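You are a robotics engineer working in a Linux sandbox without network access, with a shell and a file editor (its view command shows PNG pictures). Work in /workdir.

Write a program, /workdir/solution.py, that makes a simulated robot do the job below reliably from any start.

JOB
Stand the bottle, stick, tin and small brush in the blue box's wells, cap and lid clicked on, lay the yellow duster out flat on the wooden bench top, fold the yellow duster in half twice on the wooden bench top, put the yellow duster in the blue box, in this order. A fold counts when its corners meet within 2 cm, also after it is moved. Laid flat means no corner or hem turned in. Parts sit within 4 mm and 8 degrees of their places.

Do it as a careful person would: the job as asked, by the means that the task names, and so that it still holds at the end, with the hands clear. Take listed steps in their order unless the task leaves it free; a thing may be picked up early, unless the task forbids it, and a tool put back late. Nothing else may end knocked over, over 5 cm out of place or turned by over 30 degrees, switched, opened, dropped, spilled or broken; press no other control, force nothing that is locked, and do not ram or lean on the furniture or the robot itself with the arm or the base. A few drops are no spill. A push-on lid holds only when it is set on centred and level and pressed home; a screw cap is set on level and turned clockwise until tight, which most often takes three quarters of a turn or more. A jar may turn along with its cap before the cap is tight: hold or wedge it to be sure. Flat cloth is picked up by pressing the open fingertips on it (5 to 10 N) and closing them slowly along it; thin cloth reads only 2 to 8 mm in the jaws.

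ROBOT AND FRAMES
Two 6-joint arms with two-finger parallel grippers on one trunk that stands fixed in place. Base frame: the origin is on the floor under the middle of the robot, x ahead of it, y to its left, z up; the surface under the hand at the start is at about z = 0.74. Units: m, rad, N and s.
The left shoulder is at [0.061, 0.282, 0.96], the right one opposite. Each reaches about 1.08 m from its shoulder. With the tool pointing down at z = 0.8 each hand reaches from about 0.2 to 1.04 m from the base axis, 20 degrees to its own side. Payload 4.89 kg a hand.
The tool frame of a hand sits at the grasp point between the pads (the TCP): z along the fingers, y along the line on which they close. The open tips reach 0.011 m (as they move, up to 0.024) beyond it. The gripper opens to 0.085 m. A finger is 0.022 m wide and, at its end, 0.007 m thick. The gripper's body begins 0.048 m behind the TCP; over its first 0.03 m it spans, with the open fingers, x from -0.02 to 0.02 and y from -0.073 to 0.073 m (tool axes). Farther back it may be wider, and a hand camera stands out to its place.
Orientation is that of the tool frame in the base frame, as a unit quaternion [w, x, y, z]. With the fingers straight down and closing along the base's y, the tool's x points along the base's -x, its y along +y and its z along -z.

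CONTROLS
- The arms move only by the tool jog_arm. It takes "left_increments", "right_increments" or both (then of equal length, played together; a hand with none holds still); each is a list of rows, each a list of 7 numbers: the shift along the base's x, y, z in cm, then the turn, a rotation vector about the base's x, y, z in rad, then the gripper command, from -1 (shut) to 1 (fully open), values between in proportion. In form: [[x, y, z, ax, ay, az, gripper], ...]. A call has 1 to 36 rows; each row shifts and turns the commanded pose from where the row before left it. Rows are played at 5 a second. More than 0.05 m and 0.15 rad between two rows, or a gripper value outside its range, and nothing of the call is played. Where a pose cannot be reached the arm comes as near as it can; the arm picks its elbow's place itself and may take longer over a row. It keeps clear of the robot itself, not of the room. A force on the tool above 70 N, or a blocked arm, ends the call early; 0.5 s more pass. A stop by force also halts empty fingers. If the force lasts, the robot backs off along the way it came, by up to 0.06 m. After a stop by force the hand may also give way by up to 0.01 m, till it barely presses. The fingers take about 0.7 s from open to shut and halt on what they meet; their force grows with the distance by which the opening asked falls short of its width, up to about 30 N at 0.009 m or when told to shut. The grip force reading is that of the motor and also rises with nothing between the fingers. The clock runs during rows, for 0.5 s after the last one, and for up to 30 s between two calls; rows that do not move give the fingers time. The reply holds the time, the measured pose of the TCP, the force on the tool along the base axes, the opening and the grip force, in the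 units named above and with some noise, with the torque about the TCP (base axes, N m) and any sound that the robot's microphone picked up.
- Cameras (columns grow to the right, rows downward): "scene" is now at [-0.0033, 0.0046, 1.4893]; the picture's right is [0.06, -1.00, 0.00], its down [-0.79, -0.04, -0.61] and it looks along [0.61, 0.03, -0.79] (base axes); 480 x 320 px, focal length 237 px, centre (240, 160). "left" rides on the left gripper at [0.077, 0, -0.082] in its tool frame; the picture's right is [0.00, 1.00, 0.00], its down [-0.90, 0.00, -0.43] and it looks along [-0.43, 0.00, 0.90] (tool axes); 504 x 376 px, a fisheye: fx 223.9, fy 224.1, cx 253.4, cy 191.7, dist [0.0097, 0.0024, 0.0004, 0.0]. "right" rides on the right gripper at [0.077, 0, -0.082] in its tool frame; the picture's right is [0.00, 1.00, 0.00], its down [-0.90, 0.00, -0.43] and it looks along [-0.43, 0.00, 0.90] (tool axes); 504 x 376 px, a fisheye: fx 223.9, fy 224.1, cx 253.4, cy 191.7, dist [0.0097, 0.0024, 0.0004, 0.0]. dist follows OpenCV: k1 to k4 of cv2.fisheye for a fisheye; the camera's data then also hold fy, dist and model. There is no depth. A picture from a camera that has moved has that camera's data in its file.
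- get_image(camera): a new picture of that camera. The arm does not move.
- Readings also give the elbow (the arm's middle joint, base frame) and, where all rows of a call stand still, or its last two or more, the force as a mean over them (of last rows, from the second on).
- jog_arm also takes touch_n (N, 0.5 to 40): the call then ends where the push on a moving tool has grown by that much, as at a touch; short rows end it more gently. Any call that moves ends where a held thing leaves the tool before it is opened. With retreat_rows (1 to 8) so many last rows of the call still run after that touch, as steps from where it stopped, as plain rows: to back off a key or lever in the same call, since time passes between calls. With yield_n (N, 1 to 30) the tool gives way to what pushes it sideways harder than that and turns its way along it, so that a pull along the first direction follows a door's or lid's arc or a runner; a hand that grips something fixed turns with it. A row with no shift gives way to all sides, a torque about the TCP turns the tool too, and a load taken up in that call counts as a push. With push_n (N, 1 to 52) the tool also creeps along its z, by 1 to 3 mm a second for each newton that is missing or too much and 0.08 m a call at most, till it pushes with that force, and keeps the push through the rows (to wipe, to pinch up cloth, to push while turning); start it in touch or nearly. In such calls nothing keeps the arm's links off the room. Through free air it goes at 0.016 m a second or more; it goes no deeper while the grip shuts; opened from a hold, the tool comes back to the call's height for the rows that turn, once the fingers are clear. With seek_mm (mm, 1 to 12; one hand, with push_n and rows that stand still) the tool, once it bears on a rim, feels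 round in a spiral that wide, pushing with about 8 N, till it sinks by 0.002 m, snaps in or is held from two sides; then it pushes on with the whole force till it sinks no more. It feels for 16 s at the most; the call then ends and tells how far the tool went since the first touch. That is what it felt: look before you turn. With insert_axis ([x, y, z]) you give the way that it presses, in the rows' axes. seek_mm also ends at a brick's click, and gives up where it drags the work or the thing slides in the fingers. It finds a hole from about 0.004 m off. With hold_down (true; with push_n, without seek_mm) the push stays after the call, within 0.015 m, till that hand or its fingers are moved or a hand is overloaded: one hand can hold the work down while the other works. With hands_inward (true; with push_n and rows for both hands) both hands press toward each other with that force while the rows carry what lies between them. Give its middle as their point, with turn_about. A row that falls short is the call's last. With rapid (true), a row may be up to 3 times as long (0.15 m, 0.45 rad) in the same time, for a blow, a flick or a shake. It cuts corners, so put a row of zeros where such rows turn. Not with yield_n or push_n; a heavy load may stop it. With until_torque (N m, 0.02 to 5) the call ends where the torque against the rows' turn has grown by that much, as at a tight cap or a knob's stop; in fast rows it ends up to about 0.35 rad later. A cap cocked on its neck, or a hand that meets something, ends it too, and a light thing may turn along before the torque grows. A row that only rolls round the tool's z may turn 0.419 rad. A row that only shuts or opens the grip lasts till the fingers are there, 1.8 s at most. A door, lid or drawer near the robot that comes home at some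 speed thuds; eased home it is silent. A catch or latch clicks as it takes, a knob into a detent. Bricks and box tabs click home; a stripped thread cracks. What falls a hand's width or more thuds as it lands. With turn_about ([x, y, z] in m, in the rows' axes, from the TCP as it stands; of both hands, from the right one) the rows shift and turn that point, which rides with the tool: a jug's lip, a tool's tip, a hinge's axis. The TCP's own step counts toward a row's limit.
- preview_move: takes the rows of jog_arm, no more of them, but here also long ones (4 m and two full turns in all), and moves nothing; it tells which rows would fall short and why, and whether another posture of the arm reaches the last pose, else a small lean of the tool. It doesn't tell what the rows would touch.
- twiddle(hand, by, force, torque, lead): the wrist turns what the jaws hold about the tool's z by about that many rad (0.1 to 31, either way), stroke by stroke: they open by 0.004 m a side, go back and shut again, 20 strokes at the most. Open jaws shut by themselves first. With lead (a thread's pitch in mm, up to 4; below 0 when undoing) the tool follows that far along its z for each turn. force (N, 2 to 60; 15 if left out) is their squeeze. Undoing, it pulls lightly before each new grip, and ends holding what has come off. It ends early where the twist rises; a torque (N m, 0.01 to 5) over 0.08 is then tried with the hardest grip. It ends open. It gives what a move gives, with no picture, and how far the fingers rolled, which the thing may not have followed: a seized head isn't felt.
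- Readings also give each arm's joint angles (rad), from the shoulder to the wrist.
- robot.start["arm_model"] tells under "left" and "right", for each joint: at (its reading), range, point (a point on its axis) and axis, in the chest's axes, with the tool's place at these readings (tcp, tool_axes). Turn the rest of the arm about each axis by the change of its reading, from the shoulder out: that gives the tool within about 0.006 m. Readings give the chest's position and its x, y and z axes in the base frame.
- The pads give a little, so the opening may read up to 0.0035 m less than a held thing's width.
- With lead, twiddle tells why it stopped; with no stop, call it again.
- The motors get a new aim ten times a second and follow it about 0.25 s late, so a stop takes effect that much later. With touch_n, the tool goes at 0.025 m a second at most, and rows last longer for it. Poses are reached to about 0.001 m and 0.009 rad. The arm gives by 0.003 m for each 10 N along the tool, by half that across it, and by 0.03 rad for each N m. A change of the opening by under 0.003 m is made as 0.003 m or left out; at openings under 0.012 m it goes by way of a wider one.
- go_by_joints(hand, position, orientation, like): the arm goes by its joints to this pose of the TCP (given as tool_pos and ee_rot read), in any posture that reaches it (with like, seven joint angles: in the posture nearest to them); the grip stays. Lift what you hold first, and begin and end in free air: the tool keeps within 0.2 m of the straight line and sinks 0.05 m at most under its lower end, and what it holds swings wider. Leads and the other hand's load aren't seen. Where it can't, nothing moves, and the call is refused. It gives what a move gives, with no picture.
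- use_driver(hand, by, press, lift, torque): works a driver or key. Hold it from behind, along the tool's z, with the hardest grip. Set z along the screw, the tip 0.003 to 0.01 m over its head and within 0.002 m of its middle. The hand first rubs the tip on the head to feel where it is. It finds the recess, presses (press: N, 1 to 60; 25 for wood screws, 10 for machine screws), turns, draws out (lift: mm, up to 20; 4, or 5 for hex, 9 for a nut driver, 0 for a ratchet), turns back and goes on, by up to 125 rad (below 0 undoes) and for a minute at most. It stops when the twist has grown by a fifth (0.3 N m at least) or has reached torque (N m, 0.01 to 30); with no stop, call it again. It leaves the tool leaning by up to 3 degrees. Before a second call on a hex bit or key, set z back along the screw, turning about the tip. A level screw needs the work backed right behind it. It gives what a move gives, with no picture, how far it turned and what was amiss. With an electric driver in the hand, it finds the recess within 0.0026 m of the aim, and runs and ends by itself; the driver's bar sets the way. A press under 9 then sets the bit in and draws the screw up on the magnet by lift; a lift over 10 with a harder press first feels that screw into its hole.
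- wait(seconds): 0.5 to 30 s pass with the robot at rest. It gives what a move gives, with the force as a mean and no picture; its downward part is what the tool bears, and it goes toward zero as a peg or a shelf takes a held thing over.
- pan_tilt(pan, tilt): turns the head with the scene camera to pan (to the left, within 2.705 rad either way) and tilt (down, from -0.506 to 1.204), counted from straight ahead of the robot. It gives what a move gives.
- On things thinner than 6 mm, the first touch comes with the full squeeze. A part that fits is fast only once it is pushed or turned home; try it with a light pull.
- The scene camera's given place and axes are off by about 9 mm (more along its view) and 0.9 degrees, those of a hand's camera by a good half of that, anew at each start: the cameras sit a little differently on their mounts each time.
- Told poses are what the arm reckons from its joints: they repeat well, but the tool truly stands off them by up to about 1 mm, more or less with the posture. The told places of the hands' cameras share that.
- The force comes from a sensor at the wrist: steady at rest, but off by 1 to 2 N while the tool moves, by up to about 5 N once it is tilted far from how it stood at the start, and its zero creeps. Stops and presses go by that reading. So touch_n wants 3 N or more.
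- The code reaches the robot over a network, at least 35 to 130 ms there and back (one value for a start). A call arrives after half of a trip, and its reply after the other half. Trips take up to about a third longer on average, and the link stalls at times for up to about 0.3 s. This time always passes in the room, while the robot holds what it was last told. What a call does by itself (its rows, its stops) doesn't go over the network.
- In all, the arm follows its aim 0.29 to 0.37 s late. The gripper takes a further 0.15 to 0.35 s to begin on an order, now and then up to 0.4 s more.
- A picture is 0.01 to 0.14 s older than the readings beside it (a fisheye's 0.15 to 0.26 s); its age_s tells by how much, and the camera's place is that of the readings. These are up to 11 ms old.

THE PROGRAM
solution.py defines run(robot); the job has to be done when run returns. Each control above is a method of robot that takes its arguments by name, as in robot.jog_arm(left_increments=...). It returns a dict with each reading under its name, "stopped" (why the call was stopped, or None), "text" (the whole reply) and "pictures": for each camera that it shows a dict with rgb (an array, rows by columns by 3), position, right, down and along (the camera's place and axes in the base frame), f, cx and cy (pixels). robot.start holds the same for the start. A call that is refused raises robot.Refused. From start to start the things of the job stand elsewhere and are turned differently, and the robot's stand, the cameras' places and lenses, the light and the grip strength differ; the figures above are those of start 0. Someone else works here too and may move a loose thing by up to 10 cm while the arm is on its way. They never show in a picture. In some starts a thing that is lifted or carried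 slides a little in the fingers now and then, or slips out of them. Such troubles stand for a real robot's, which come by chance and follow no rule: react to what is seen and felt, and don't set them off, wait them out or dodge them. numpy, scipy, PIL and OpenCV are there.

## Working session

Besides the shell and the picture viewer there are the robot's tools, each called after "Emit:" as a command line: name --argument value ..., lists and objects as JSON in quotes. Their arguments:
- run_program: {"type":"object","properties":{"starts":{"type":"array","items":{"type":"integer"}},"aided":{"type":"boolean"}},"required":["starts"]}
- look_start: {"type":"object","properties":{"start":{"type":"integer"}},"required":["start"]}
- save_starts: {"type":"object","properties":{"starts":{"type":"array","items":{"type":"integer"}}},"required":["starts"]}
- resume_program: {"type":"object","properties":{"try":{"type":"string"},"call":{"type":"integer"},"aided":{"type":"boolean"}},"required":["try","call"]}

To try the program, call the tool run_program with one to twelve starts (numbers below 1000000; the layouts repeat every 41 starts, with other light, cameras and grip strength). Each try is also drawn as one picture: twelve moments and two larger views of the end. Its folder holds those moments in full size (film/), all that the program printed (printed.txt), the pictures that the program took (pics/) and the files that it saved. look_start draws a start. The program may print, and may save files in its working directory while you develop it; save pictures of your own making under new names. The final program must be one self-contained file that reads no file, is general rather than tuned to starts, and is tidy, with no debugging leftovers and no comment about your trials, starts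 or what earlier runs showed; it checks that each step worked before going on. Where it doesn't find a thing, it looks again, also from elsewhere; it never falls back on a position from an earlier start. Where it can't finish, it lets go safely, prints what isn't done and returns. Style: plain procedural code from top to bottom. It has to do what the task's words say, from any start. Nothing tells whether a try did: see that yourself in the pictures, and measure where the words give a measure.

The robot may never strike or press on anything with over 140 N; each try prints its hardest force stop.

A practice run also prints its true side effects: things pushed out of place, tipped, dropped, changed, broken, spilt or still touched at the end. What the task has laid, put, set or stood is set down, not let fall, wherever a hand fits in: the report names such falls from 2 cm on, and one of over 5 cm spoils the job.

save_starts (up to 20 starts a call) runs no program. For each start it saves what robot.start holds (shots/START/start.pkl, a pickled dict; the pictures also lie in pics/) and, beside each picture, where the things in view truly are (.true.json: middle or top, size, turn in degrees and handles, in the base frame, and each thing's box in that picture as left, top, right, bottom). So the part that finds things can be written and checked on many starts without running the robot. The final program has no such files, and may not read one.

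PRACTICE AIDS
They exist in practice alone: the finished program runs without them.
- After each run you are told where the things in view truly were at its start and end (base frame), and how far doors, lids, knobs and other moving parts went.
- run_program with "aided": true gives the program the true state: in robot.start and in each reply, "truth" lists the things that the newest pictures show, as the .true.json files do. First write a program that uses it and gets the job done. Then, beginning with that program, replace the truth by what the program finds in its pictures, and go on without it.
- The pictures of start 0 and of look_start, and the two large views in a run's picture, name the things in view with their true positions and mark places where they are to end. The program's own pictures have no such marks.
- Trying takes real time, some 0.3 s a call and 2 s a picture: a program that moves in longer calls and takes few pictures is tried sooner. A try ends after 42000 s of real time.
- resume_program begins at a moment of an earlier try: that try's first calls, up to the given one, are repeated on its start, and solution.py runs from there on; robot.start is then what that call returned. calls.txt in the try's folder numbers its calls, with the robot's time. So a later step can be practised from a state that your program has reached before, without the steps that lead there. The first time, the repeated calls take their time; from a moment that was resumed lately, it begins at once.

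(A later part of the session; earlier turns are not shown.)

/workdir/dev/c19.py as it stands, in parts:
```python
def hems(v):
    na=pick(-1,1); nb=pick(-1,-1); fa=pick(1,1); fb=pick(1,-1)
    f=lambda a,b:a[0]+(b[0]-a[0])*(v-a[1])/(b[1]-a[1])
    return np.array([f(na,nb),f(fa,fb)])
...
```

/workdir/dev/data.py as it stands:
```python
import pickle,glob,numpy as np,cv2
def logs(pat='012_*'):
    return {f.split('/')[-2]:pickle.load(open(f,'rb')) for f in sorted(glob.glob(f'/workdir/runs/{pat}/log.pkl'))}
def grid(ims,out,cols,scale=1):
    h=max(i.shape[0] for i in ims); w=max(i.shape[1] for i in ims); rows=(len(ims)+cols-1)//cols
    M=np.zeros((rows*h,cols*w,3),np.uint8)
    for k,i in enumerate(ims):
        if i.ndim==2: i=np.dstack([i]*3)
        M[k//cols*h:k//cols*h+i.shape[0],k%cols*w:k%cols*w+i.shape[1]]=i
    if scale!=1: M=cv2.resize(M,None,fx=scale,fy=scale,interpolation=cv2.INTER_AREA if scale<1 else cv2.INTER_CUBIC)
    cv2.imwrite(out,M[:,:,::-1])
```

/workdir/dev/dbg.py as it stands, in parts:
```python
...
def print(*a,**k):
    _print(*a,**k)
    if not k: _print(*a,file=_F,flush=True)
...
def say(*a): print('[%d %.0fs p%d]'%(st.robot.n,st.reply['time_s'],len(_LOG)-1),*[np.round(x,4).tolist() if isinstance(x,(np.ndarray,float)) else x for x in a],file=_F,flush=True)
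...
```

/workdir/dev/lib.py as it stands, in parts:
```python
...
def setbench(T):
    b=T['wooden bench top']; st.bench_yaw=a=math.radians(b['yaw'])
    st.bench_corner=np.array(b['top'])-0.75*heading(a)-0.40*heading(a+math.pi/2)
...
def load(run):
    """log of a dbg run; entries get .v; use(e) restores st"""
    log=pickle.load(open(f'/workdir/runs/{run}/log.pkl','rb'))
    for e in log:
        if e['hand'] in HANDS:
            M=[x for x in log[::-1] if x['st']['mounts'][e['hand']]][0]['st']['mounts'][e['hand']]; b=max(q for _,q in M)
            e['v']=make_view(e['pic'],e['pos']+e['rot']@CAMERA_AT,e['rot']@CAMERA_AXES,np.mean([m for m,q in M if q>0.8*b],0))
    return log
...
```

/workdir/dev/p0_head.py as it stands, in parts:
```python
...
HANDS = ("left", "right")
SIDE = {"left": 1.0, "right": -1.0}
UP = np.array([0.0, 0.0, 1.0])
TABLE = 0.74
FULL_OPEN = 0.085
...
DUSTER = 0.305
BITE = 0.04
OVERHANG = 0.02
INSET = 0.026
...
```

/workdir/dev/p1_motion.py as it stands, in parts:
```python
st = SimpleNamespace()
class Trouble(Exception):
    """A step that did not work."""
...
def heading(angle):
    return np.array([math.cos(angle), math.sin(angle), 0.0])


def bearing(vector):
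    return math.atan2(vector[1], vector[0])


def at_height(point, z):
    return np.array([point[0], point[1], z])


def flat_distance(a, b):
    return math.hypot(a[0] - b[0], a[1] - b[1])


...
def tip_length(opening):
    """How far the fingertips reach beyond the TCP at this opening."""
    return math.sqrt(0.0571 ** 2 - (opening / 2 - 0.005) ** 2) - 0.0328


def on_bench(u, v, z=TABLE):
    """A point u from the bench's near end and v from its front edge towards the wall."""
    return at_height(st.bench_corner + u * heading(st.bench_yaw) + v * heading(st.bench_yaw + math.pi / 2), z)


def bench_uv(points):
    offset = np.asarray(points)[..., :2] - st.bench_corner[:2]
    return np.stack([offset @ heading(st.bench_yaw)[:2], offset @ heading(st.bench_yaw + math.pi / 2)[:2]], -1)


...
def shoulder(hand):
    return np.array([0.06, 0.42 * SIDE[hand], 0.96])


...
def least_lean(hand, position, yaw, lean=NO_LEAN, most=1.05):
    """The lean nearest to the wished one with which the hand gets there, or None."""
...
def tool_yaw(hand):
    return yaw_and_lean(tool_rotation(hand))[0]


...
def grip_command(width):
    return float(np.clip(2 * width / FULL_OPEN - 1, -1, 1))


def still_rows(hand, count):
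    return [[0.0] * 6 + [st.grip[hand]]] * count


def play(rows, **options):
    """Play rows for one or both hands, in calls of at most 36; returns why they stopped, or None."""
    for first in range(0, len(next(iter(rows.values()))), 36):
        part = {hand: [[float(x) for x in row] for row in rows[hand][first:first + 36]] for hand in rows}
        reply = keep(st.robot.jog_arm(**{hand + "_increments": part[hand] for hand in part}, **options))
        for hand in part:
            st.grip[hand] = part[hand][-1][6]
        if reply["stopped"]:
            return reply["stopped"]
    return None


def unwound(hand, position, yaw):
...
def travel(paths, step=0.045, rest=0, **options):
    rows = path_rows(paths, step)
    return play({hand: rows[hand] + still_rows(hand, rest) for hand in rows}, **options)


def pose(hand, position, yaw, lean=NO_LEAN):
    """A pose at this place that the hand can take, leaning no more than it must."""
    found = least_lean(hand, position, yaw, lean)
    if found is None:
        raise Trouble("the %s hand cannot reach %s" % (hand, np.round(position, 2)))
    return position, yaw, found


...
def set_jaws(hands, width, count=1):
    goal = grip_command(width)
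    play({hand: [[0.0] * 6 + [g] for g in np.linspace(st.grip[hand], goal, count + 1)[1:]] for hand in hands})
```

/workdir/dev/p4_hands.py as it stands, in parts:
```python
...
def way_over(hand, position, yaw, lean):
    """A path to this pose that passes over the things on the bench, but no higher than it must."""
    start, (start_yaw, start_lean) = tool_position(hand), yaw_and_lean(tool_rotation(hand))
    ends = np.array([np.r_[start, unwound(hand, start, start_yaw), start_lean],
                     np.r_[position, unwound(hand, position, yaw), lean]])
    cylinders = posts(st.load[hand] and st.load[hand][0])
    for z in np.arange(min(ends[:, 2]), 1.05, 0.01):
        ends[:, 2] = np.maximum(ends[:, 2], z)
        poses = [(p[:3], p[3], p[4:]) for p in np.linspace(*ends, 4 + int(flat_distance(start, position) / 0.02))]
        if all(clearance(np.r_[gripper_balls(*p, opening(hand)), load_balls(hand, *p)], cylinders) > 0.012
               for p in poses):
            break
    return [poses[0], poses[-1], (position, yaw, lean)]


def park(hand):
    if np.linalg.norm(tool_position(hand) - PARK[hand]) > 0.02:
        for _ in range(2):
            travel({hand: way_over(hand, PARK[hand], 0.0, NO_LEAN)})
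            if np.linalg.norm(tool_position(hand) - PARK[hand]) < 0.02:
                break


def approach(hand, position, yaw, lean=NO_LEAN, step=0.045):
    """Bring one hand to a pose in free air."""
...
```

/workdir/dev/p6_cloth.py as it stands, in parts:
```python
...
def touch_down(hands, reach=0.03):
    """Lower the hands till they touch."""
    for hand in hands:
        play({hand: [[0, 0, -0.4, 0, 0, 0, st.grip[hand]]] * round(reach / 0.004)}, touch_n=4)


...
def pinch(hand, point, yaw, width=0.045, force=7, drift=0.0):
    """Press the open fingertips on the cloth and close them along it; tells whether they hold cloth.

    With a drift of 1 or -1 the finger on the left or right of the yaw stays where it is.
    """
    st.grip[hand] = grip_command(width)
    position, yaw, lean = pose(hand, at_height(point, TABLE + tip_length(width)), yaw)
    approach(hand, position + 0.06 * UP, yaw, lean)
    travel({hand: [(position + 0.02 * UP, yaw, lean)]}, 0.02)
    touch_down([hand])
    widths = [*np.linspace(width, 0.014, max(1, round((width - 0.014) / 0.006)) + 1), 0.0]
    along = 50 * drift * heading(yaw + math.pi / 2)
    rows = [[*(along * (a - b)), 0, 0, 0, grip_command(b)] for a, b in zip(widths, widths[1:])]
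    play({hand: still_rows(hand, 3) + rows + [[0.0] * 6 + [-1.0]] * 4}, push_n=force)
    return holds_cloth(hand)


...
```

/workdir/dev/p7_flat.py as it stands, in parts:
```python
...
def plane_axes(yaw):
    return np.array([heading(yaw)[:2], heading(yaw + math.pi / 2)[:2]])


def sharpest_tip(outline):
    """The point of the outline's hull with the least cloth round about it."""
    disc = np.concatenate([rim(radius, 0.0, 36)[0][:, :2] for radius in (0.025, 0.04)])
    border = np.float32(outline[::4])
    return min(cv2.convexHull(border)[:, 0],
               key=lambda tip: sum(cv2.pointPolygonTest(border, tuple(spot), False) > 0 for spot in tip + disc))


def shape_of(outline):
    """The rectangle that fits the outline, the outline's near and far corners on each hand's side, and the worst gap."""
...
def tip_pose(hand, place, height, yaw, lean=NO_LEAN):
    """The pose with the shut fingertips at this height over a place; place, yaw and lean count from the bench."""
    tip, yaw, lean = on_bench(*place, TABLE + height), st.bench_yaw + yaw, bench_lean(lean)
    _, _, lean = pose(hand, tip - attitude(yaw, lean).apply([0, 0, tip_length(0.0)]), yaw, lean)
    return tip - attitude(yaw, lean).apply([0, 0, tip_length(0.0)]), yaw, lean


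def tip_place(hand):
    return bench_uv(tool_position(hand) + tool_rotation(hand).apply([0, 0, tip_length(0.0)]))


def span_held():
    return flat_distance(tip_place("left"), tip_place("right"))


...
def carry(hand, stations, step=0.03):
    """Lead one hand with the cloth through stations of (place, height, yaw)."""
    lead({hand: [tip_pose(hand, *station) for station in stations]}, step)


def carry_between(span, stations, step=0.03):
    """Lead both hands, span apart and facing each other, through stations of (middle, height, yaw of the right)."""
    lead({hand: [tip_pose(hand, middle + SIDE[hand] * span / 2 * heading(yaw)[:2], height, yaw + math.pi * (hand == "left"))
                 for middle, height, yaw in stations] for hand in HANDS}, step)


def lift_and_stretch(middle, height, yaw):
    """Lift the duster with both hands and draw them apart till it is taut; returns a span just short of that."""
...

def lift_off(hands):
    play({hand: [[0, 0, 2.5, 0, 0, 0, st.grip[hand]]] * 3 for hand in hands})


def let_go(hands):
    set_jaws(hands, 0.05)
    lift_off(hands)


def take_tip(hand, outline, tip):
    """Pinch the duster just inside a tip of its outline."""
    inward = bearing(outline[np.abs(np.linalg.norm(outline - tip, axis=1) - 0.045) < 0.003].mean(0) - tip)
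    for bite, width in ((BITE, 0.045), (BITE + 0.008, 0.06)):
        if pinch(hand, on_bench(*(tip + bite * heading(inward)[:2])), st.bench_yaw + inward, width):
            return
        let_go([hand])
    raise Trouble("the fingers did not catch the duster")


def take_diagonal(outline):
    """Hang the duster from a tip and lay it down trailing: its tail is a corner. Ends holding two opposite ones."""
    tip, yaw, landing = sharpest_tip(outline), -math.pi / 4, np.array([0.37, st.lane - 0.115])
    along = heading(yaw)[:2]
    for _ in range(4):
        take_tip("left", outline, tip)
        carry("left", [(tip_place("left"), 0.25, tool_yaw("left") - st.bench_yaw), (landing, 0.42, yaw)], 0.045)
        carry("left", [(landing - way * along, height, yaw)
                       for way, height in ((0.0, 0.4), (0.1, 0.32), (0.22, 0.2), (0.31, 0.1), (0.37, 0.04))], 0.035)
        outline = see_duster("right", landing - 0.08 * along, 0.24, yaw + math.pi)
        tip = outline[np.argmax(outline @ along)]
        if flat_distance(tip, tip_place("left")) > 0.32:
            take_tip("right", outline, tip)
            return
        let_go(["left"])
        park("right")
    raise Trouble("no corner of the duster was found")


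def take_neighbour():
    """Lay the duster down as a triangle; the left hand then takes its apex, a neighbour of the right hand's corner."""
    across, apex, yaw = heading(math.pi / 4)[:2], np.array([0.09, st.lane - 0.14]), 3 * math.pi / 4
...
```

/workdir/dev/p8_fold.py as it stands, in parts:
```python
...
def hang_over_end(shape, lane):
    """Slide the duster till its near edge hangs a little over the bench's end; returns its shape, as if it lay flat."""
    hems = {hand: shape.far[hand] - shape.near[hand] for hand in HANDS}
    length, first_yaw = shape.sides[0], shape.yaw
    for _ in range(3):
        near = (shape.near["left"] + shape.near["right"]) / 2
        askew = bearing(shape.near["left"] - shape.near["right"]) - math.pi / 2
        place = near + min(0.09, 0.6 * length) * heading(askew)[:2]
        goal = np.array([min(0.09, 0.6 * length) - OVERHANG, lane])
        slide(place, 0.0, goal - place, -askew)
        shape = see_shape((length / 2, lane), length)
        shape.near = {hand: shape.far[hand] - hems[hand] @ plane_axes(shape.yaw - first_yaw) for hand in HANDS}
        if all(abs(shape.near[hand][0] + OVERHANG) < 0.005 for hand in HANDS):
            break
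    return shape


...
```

```bash
cd /workdir/dev; cp p7_flat.py old_p7_v1.txt; python3 - <<'E'
import re
s=open('p7_flat.py').read()
i=s.index('def lift_off(hands):')
s=s[:i]+'''def lift_off(hands):
    play({hand: [[0, 0, 2.5, 0, 0, 0, st.grip[hand]]] * 3 for hand in hands})


def let_go(hands):
    set_jaws(hands, 0.05)
    play({hand: still_rows(hand, 2) for hand in hands})
    lift_off(hands)


def take_cloth(hand, place, yaw, inward, drift=0.0):
    """Pinch the duster at a place; after a miss, once more, wider and further inward."""
    for wider in (0.0, 0.015):
        if pinch(hand, on_bench(*(place + wider / 2 * inward)), st.bench_yaw + yaw, 0.044 + wider, drift=drift):
            return
        let_go([hand])
    raise Trouble("the fingers did not catch the duster")


def outline_ring(outline, tip, radius):
    return outline[np.abs(np.linalg.norm(outline - tip, axis=1) - radius) < 0.003]


def take_tip(hand, outline, tip):
    """Pinch the duster just inside a tip of its outline."""
    inward = unit(outline_ring(outline, tip, 0.04).mean(0) - tip)
    take_cloth(hand, tip + BITE * inward, bearing(inward), inward)


def take_corner(hand, outline, corner, towards):
    """Pinch a flat corner so that the ridge between the fingers runs along the hem that leads towards a place."""
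    along = unit(towards - corner)
    side = np.sign((outline.mean(0) - corner) @ plane_axes(bearing(along))[1])
    inward = side * plane_axes(bearing(along))[1]
    take_cloth(hand, corner + 0.022 * along + 0.031 * inward, bearing(along), inward, side)


def trail_from_corner(outline):
    """Hang the duster from a tip and trail it over the bench top. Its tail is a corner: go on till the held tip is one too."""
    tip, yaw, landing = sharpest_tip(outline), -0.72, np.array([0.38, st.lane - 0.16])
    along = heading(yaw)[:2]
    for _ in range(5):
        take_tip("left", outline, tip)
        carry("left", [(tip_place("left"), 0.25, tool_yaw("left") - st.bench_yaw), (landing, 0.42, yaw)], 0.045)
        carry("left", [(landing - way * along, height, yaw)
                       for way, height in ((0.1, 0.32), (0.22, 0.19), (0.33, 0.07), (0.4, 0.04), (0.48, 0.03))], 0.035)
        outline = see_duster("right", landing - 0.12 * along, 0.24, yaw + math.pi)
        tip = outline[np.argmax(outline @ along)]
        if flat_distance(tip, tip_place("left")) > 0.355:
            return outline, tip
        let_go(["left"])
        park("right")
    raise Trouble("no corner of the duster was found")


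def take_two_corners(outline):
    """Hang the duster from a corner and from a hem beside the opposite one: a neighbouring corner hangs lowest."""
    outline, tail = trail_from_corner(outline)
    along, aside = plane_axes(bearing(tip_place("left") - tail))
    hem = max(outline_ring(outline, tail, 0.1), key=lambda place: abs((place - tail) @ aside))
    inward = -np.sign((hem - tail) @ aside) * aside
    take_cloth("right", hem + 0.024 * inward, bearing(along), inward)
    across, start, yaw = heading(math.pi / 4)[:2], np.array([0.03, st.lane - 0.17]), 3 * math.pi / 4
    span = lift_and_stretch(start + 0.03 * across, 0.28, yaw)
    carry_between(span, [(start + way * across, height, yaw) for way, height in
                         ((0.0, 0.25), (0.07, 0.17), (0.16, 0.08), (0.22, 0.04), (0.31, 0.03))], 0.025)
    let_go(["right"])
    outline = see_duster("right", start + 0.1 * across, 0.24, math.pi / 2)
    corner = outline[np.argmin(outline @ across)]
    if VARIANT & 1:
        take_tip("right", outline, corner)
    else:
        take_corner("right", outline, corner, tip_place("left"))


def hang_sheet(u):
    """Let the duster hang from both hands, taut and across the bench; returns their span."""
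    span = lift_and_stretch(np.array([u, st.lane]), 0.31, math.pi / 2)
    if not 0.17 < span < 0.31:
        raise Trouble("the hands do not hold two neighbouring corners")
    return span


def draw_sheet(span, stations):
    carry_between(span, [(np.array([u, st.lane]), height, math.pi / 2) for u, height in stations], 0.025)


def spread_over_end():
    """Draw the hanging duster up over the bench's end, which spreads it."""
    draw_sheet(hang_sheet(0.06), ((-0.035, 0.3), (-0.035, 0.14), (0.0, 0.06), (0.06, 0.035), (0.31, 0.025)))
    let_go(HANDS)
    park("right")


def slide(place, yaw, by, turn=0.0):
    """Press the left hand's open fingertips on the flat duster, and shift and turn it with them."""
    st.grip["left"] = 1.0
    position, yaw, lean = pose("left", on_bench(*place, TABLE + tip_length(FULL_OPEN) + 0.022), st.bench_yaw + yaw)
    approach("left", position + 0.03 * UP, yaw, lean)
    travel({"left": [(position, yaw, lean)]}, 0.02)
    touch_down(["left"])
    count = max(2, math.ceil(np.linalg.norm(by) / 0.012), math.ceil(abs(turn) / 0.08))
    step = [*(100 * by @ plane_axes(st.bench_yaw) / count), 0, 0, 0, turn / count, 1.0]
    play({"left": still_rows("left", 2) + [step] * count + still_rows("left", 1)}, push_n=4)
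    lift_off(["left"])


def lay_sheet():
    """Trail the hanging duster along the bench top, let the held hem fall open over its end, and slide it back on."""
    draw_sheet(hang_sheet(0.33), ((0.36, 0.29), (0.31, 0.24), (0.2, 0.14), (0.1, 0.05), (0.05, 0.025), (-0.02, 0.018)))
    let_go(["left"])
    outline = see_duster("left", (0.12, st.lane + 0.03))
    if cv2.contourArea(np.float32(outline)) < 0.045:
        raise Trouble("the duster did not open out")
    let_go(["right"])
    park("right")
    shape = shape_of(outline)
    far = (shape.far["left"] + shape.far["right"]) / 2
    slide(far - [0.04, 0.0], 0.0, [DUSTER + 0.015, st.lane] - far, math.pi / 2 - bearing(shape.far["left"] - shape.far["right"]))


def see_shape(middle, length):
    """The duster's shape, seen from no higher than its length asks."""
    return shape_of(see_duster("left", middle, 0.09 + length))


def put_duster_down():
    """Leave the duster on the bench top, whichever hands hold it."""
    holding = [hand for hand in HANDS if st.grip[hand] == -1]
    try:
        if len(holding) == 2:
            draw_sheet(min(span_held(), 0.24), ((0.08, 0.2), (0.3, 0.035)))
        elif holding:
            park(HANDS[holding[0] == "left"])
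            yaw = tool_yaw(holding[0]) - st.bench_yaw
            carry(holding[0], [(np.array([u, st.lane - 0.07]), height, yaw) for u, height in ((0.08, 0.22), (0.33, 0.035))])
    except Trouble as trouble:
        print("duster:", trouble)
    if holding:
        let_go(holding)
    park("right")


def lay_out():
    """Lay the duster out flat; returns its shape."""
    park("right")
    for attempt in range(ROUNDS):
        outline = see_duster("left", (0.17, st.lane - 0.01))
        shape = shape_of(outline)
        if min(shape.sides) > DUSTER - 0.017 and shape.gap < 0.016:
            return shape
        ends = max([(shape.near["left"], shape.near["right"]), (shape.near["right"], shape.far["right"])],
                   key=lambda ends: flat_distance(*ends))
        if flat_distance(*ends) > 0.25 and cv2.contourArea(np.float32(outline)) > 0.055 and attempt % 4 < 3:
            take_corner("left", outline, *ends)
            take_corner("right", outline, *ends[::-1])
            lay_sheet()
        else:
            take_two_corners(outline)
            spread_over_end() if VARIANT & 2 else lay_sheet()
    raise Trouble("the duster does not lie flat")
'''
open('p7_flat.py','w').write(s)

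s=open('p0_head.py').read()
s=s.replace('BITE = 0.04\n','BITE = 0.026\nROUNDS = 5\n')
s=s.replace('''def at_height(''','''def unit(vector):
    return vector / np.linalg.norm(vector)


def at_height(''')
open('p0_head.py','w').write(s)

s=open('p1_motion.py').read()
s=s.replace('''        if reply["stopped"]:
            return reply["stopped"]
''','''        if reply["stopped"]:
            if "left the tool" in reply["stopped"]:
                raise Trouble("it slipped out of the fingers")
            return reply["stopped"]
''')
open('p1_motion.py','w').write(s)

s=open('p4_hands.py').read()
s=s.replace("for z in np.arange(min(ends[:, 2]), 1.05, 0.01):","for z in np.arange(min(*ends[:, 2], 1.04), 1.05, 0.01):")
open('p4_hands.py','w').write(s)

s=open('p6_cloth.py').read()
s=s.replace('''    st.grip[hand] = grip_command(width)
    position, yaw, lean = pose(hand, at_height(point, TABLE + tip_length(width)), yaw)
''','''    st.grip[hand], position = grip_command(width), at_height(point, TABLE + tip_length(width))
    if least_lean(hand, position, yaw, most=0.5) is None:
        yaw, drift = yaw + math.pi, -drift
    position, yaw, lean = pose(hand, position, yaw)
''')
open('p6_cloth.py','w').write(s)

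s=open('p8_fold.py').read()
s=s.replace('''    length, first_yaw = shape.sides[0], shape.yaw
''','''    length, first_yaw = shape.sides[0], bearing(shape.far["left"] - shape.far["right"])
''')
s=s.replace('''        place = near + min(0.09, 0.6 * length) * heading(askew)[:2]
        goal = np.array([min(0.09, 0.6 * length) - OVERHANG, lane])
        slide(place, 0.0, goal - place, -askew)
''','''        place = near + 0.055 * heading(askew)[:2]
        slide(place, 0.0, [0.055 - OVERHANG, lane] - place, -askew)
''')
s=s.replace('''        shape.near = {hand: shape.far[hand] - hems[hand] @ plane_axes(shape.yaw - first_yaw) for hand in HANDS}
''','''        turn = bearing(shape.far["left"] - shape.far["right"]) - first_yaw
        shape.near = {hand: shape.far[hand] - hems[hand] @ plane_axes(turn) for hand in HANDS}
''')
open('p8_fold.py','w').write(s)
E
python3 - <<'E'
import pickle
T={}
for s in range(44):
    d=pickle.load(open(f'/workdir/shots/{s}/start.pkl','rb')); T[tuple(round(float(x),2) for x in list(d['left_tool_pos'])+list(d['right_tool_pos']))]=s
print(len(T))
open('/workdir/dev/dbg_var.py','w').write('''
_STARTS=%r
VARIANT=0; START=-1; TCAP=1e9
_run1=_run
def _run(robot):
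    global START,VARIANT
    k=np.r_[robot.start['left_tool_pos'],robot.start['right_tool_pos']]
    START=_STARTS[min(_STARTS,key=lambda x:np.abs(x-k).max())]
    VARIANT=_VAR.get(START,0); say('start',START,'variant',VARIANT)
    try: _run1(robot)
    except _Cap: print('time cap')
class _Cap(Exception): pass
_sd=see_duster
def see_duster(*a,**k):
    r=_sd(*a,**k)
    if st.reply['time_s']>TCAP: raise _Cap()
    return r
'''%T)
E
cat > dbg_v.py <<'E'
_VAR={s:i%4 for i,s in enumerate([0,1,2,3,5,10,13,18,26,32,39,40])}; TCAP=640
E
./build.sh dbg.py dbg_cloth.py dbg_var.py dbg_v.py; grep -n "def pinch" -A8 p6_cloth.py | head -12
```

```text
44
1653 ../solution.py
15:def pinch(hand, point, yaw, width=0.045, force=7, drift=0.0):
16-    """Press the open fingertips on the cloth and close them along it; tells whether they hold cloth.
17-
18-    With a drift of 1 or -1 the finger on the left or right of the yaw stays where it is.
19-    """
20-    st.grip[hand], position = grip_command(width), at_height(point, TABLE + tip_length(width))
21-    if least_lean(hand, position, yaw, most=0.5) is None:
22-        yaw, drift = yaw + math.pi, -drift
23-    position, yaw, lean = pose(hand, position, yaw)
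```

```bash
cd /workdir/dev; cat > t15.py <<'E'
from lib import *
import json
seen=set()
for s in range(41):
    T={t['name']:t for t in json.load(open(glob.glob(f'/workdir/shots/{s}/pics/*scene.true.json')[0]))} if 0 else None
    f=glob.glob(f'/workdir/shots/{s}/**/*scene*.true.json',recursive=True)[0]; j=json.load(open(f))
    j=j if isinstance(j,list) else j.get('things',j)
    T={t['name']:t for t in j}; setbench(T)
    k=tuple(np.round(bench_uv(shoulder('left')),2))
    if k in seen: continue
    seen.add(k); out=[]; L=0.52
    def t(h,p,z,y):
        try: return '%.2f'%np.linalg.norm(tip_pose(h,np.array(p),z,y)[2])
        except Trouble: return 'XXXX'
    P=math.pi
    out+=[t('left',(0.38,L-.16),.42,-.72),t('left',(.019,.676),.03,-.72),'|E',t('right',(.28,.49),0,2.42),t('right',(.24,.45),0,2.42)]
    out+=['|tri',t('left',(-.09,.47),.25,-P/4),t('right',(.15,.23),.25,3*P/4),t('left',(.13,.69),.03,-P/4),t('right',(.37,.45),.03,3*P/4),'|C',t('right',(.11,.43),0,P/2)]
    out+=['|sheet']+[t(h,(u,L+SIDE[h]*.13),z,-SIDE[h]*P/2) for u,z in ((.36,.29),(.33,.31),(-.02,.018),(-.035,.14),(.31,.025)) for h in HANDS]
    out+=['|hem',t('left',(.04,.40),0,0),t('right',(.30,.40),0,P),t('left',(.05,.65),0,-P/2),t('right',(.05,.39),0,P/2)]
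    print(s,k,*out)
E
python3 t15.py
```

```text
0 (np.float64(-0.47), np.float64(0.2)) 0.35 0.00 |E 0.00 0.00 |tri 0.00 0.00 0.00 0.00 |C 0.00 |sheet 0.40 0.00 0.30 0.00 0.00 0.00 0.00 0.00 0.00 0.00 |hem 0.00 0.00 0.00 0.00
1 (np.float64(-0.52), np.float64(0.25)) 0.50 0.00 |E 0.00 0.00 |tri 0.00 0.00 0.00 0.00 |C 0.00 |sheet 0.50 0.00 0.40 0.00 0.00 0.00 0.00 0.00 0.05 0.00 |hem 0.00 0.00 0.00 0.00
2 (np.float64(-0.47), np.float64(0.15)) 0.35 0.00 |E 0.15 0.00 |tri 0.00 0.00 0.00 0.05 |C 0.00 |sheet 0.50 0.10 0.40 0.10 0.00 0.00 0.00 0.00 0.10 0.00 |hem 0.00 0.00 0.00 0.00
3 (np.float64(-0.52), np.float64(0.2)) 0.50 0.00 |E 0.00 0.00 |tri 0.00 0.00 0.00 0.00 |C 0.00 |sheet 0.55 0.00 0.50 0.00 0.00 0.00 0.00 0.00 0.15 0.00 |hem 0.00 0.00 0.00 0.00
4 (np.float64(-0.47), np.float64(0.25)) 0.30 0.00 |E 0.00 0.00 |tri 0.00 0.00 0.00 0.00 |C 0.00 |sheet 0.30 0.00 0.25 0.00 0.00 0.00 0.00 0.00 0.00 0.00 |hem 0.00 0.00 0.00 0.00
18 (np.float64(-0.52), np.float64(0.15)) 0.55 0.00 |E 0.20 0.00 |tri 0.00 0.00 0.00 0.15 |C 0.00 |sheet 0.70 0.15 0.60 0.15 0.00 0.00 0.00 0.00 0.25 0.00 |hem 0.00 0.00 0.00 0.00
25 (np.float64(-0.26), np.float64(0.64)) 0.00 XXXX |E 0.00 0.00 |tri 0.00 0.00 0.20 0.00 |C 0.00 |sheet 0.15 0.05 0.15 0.05 XXXX 0.00 0.00 0.00 0.15 0.00 |hem 0.00 0.00 0.55 0.00
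39 (np.float64(-0.57), np.float64(0.2)) 0.70 0.00 |E 0.05 0.00 |tri 0.00 0.00 0.00 0.00 |C 0.00 |sheet 0.80 0.05 0.70 0.05 0.00 0.00 0.00 0.00 0.35 0.00 |hem 0.00 0.00 0.00 0.00
```

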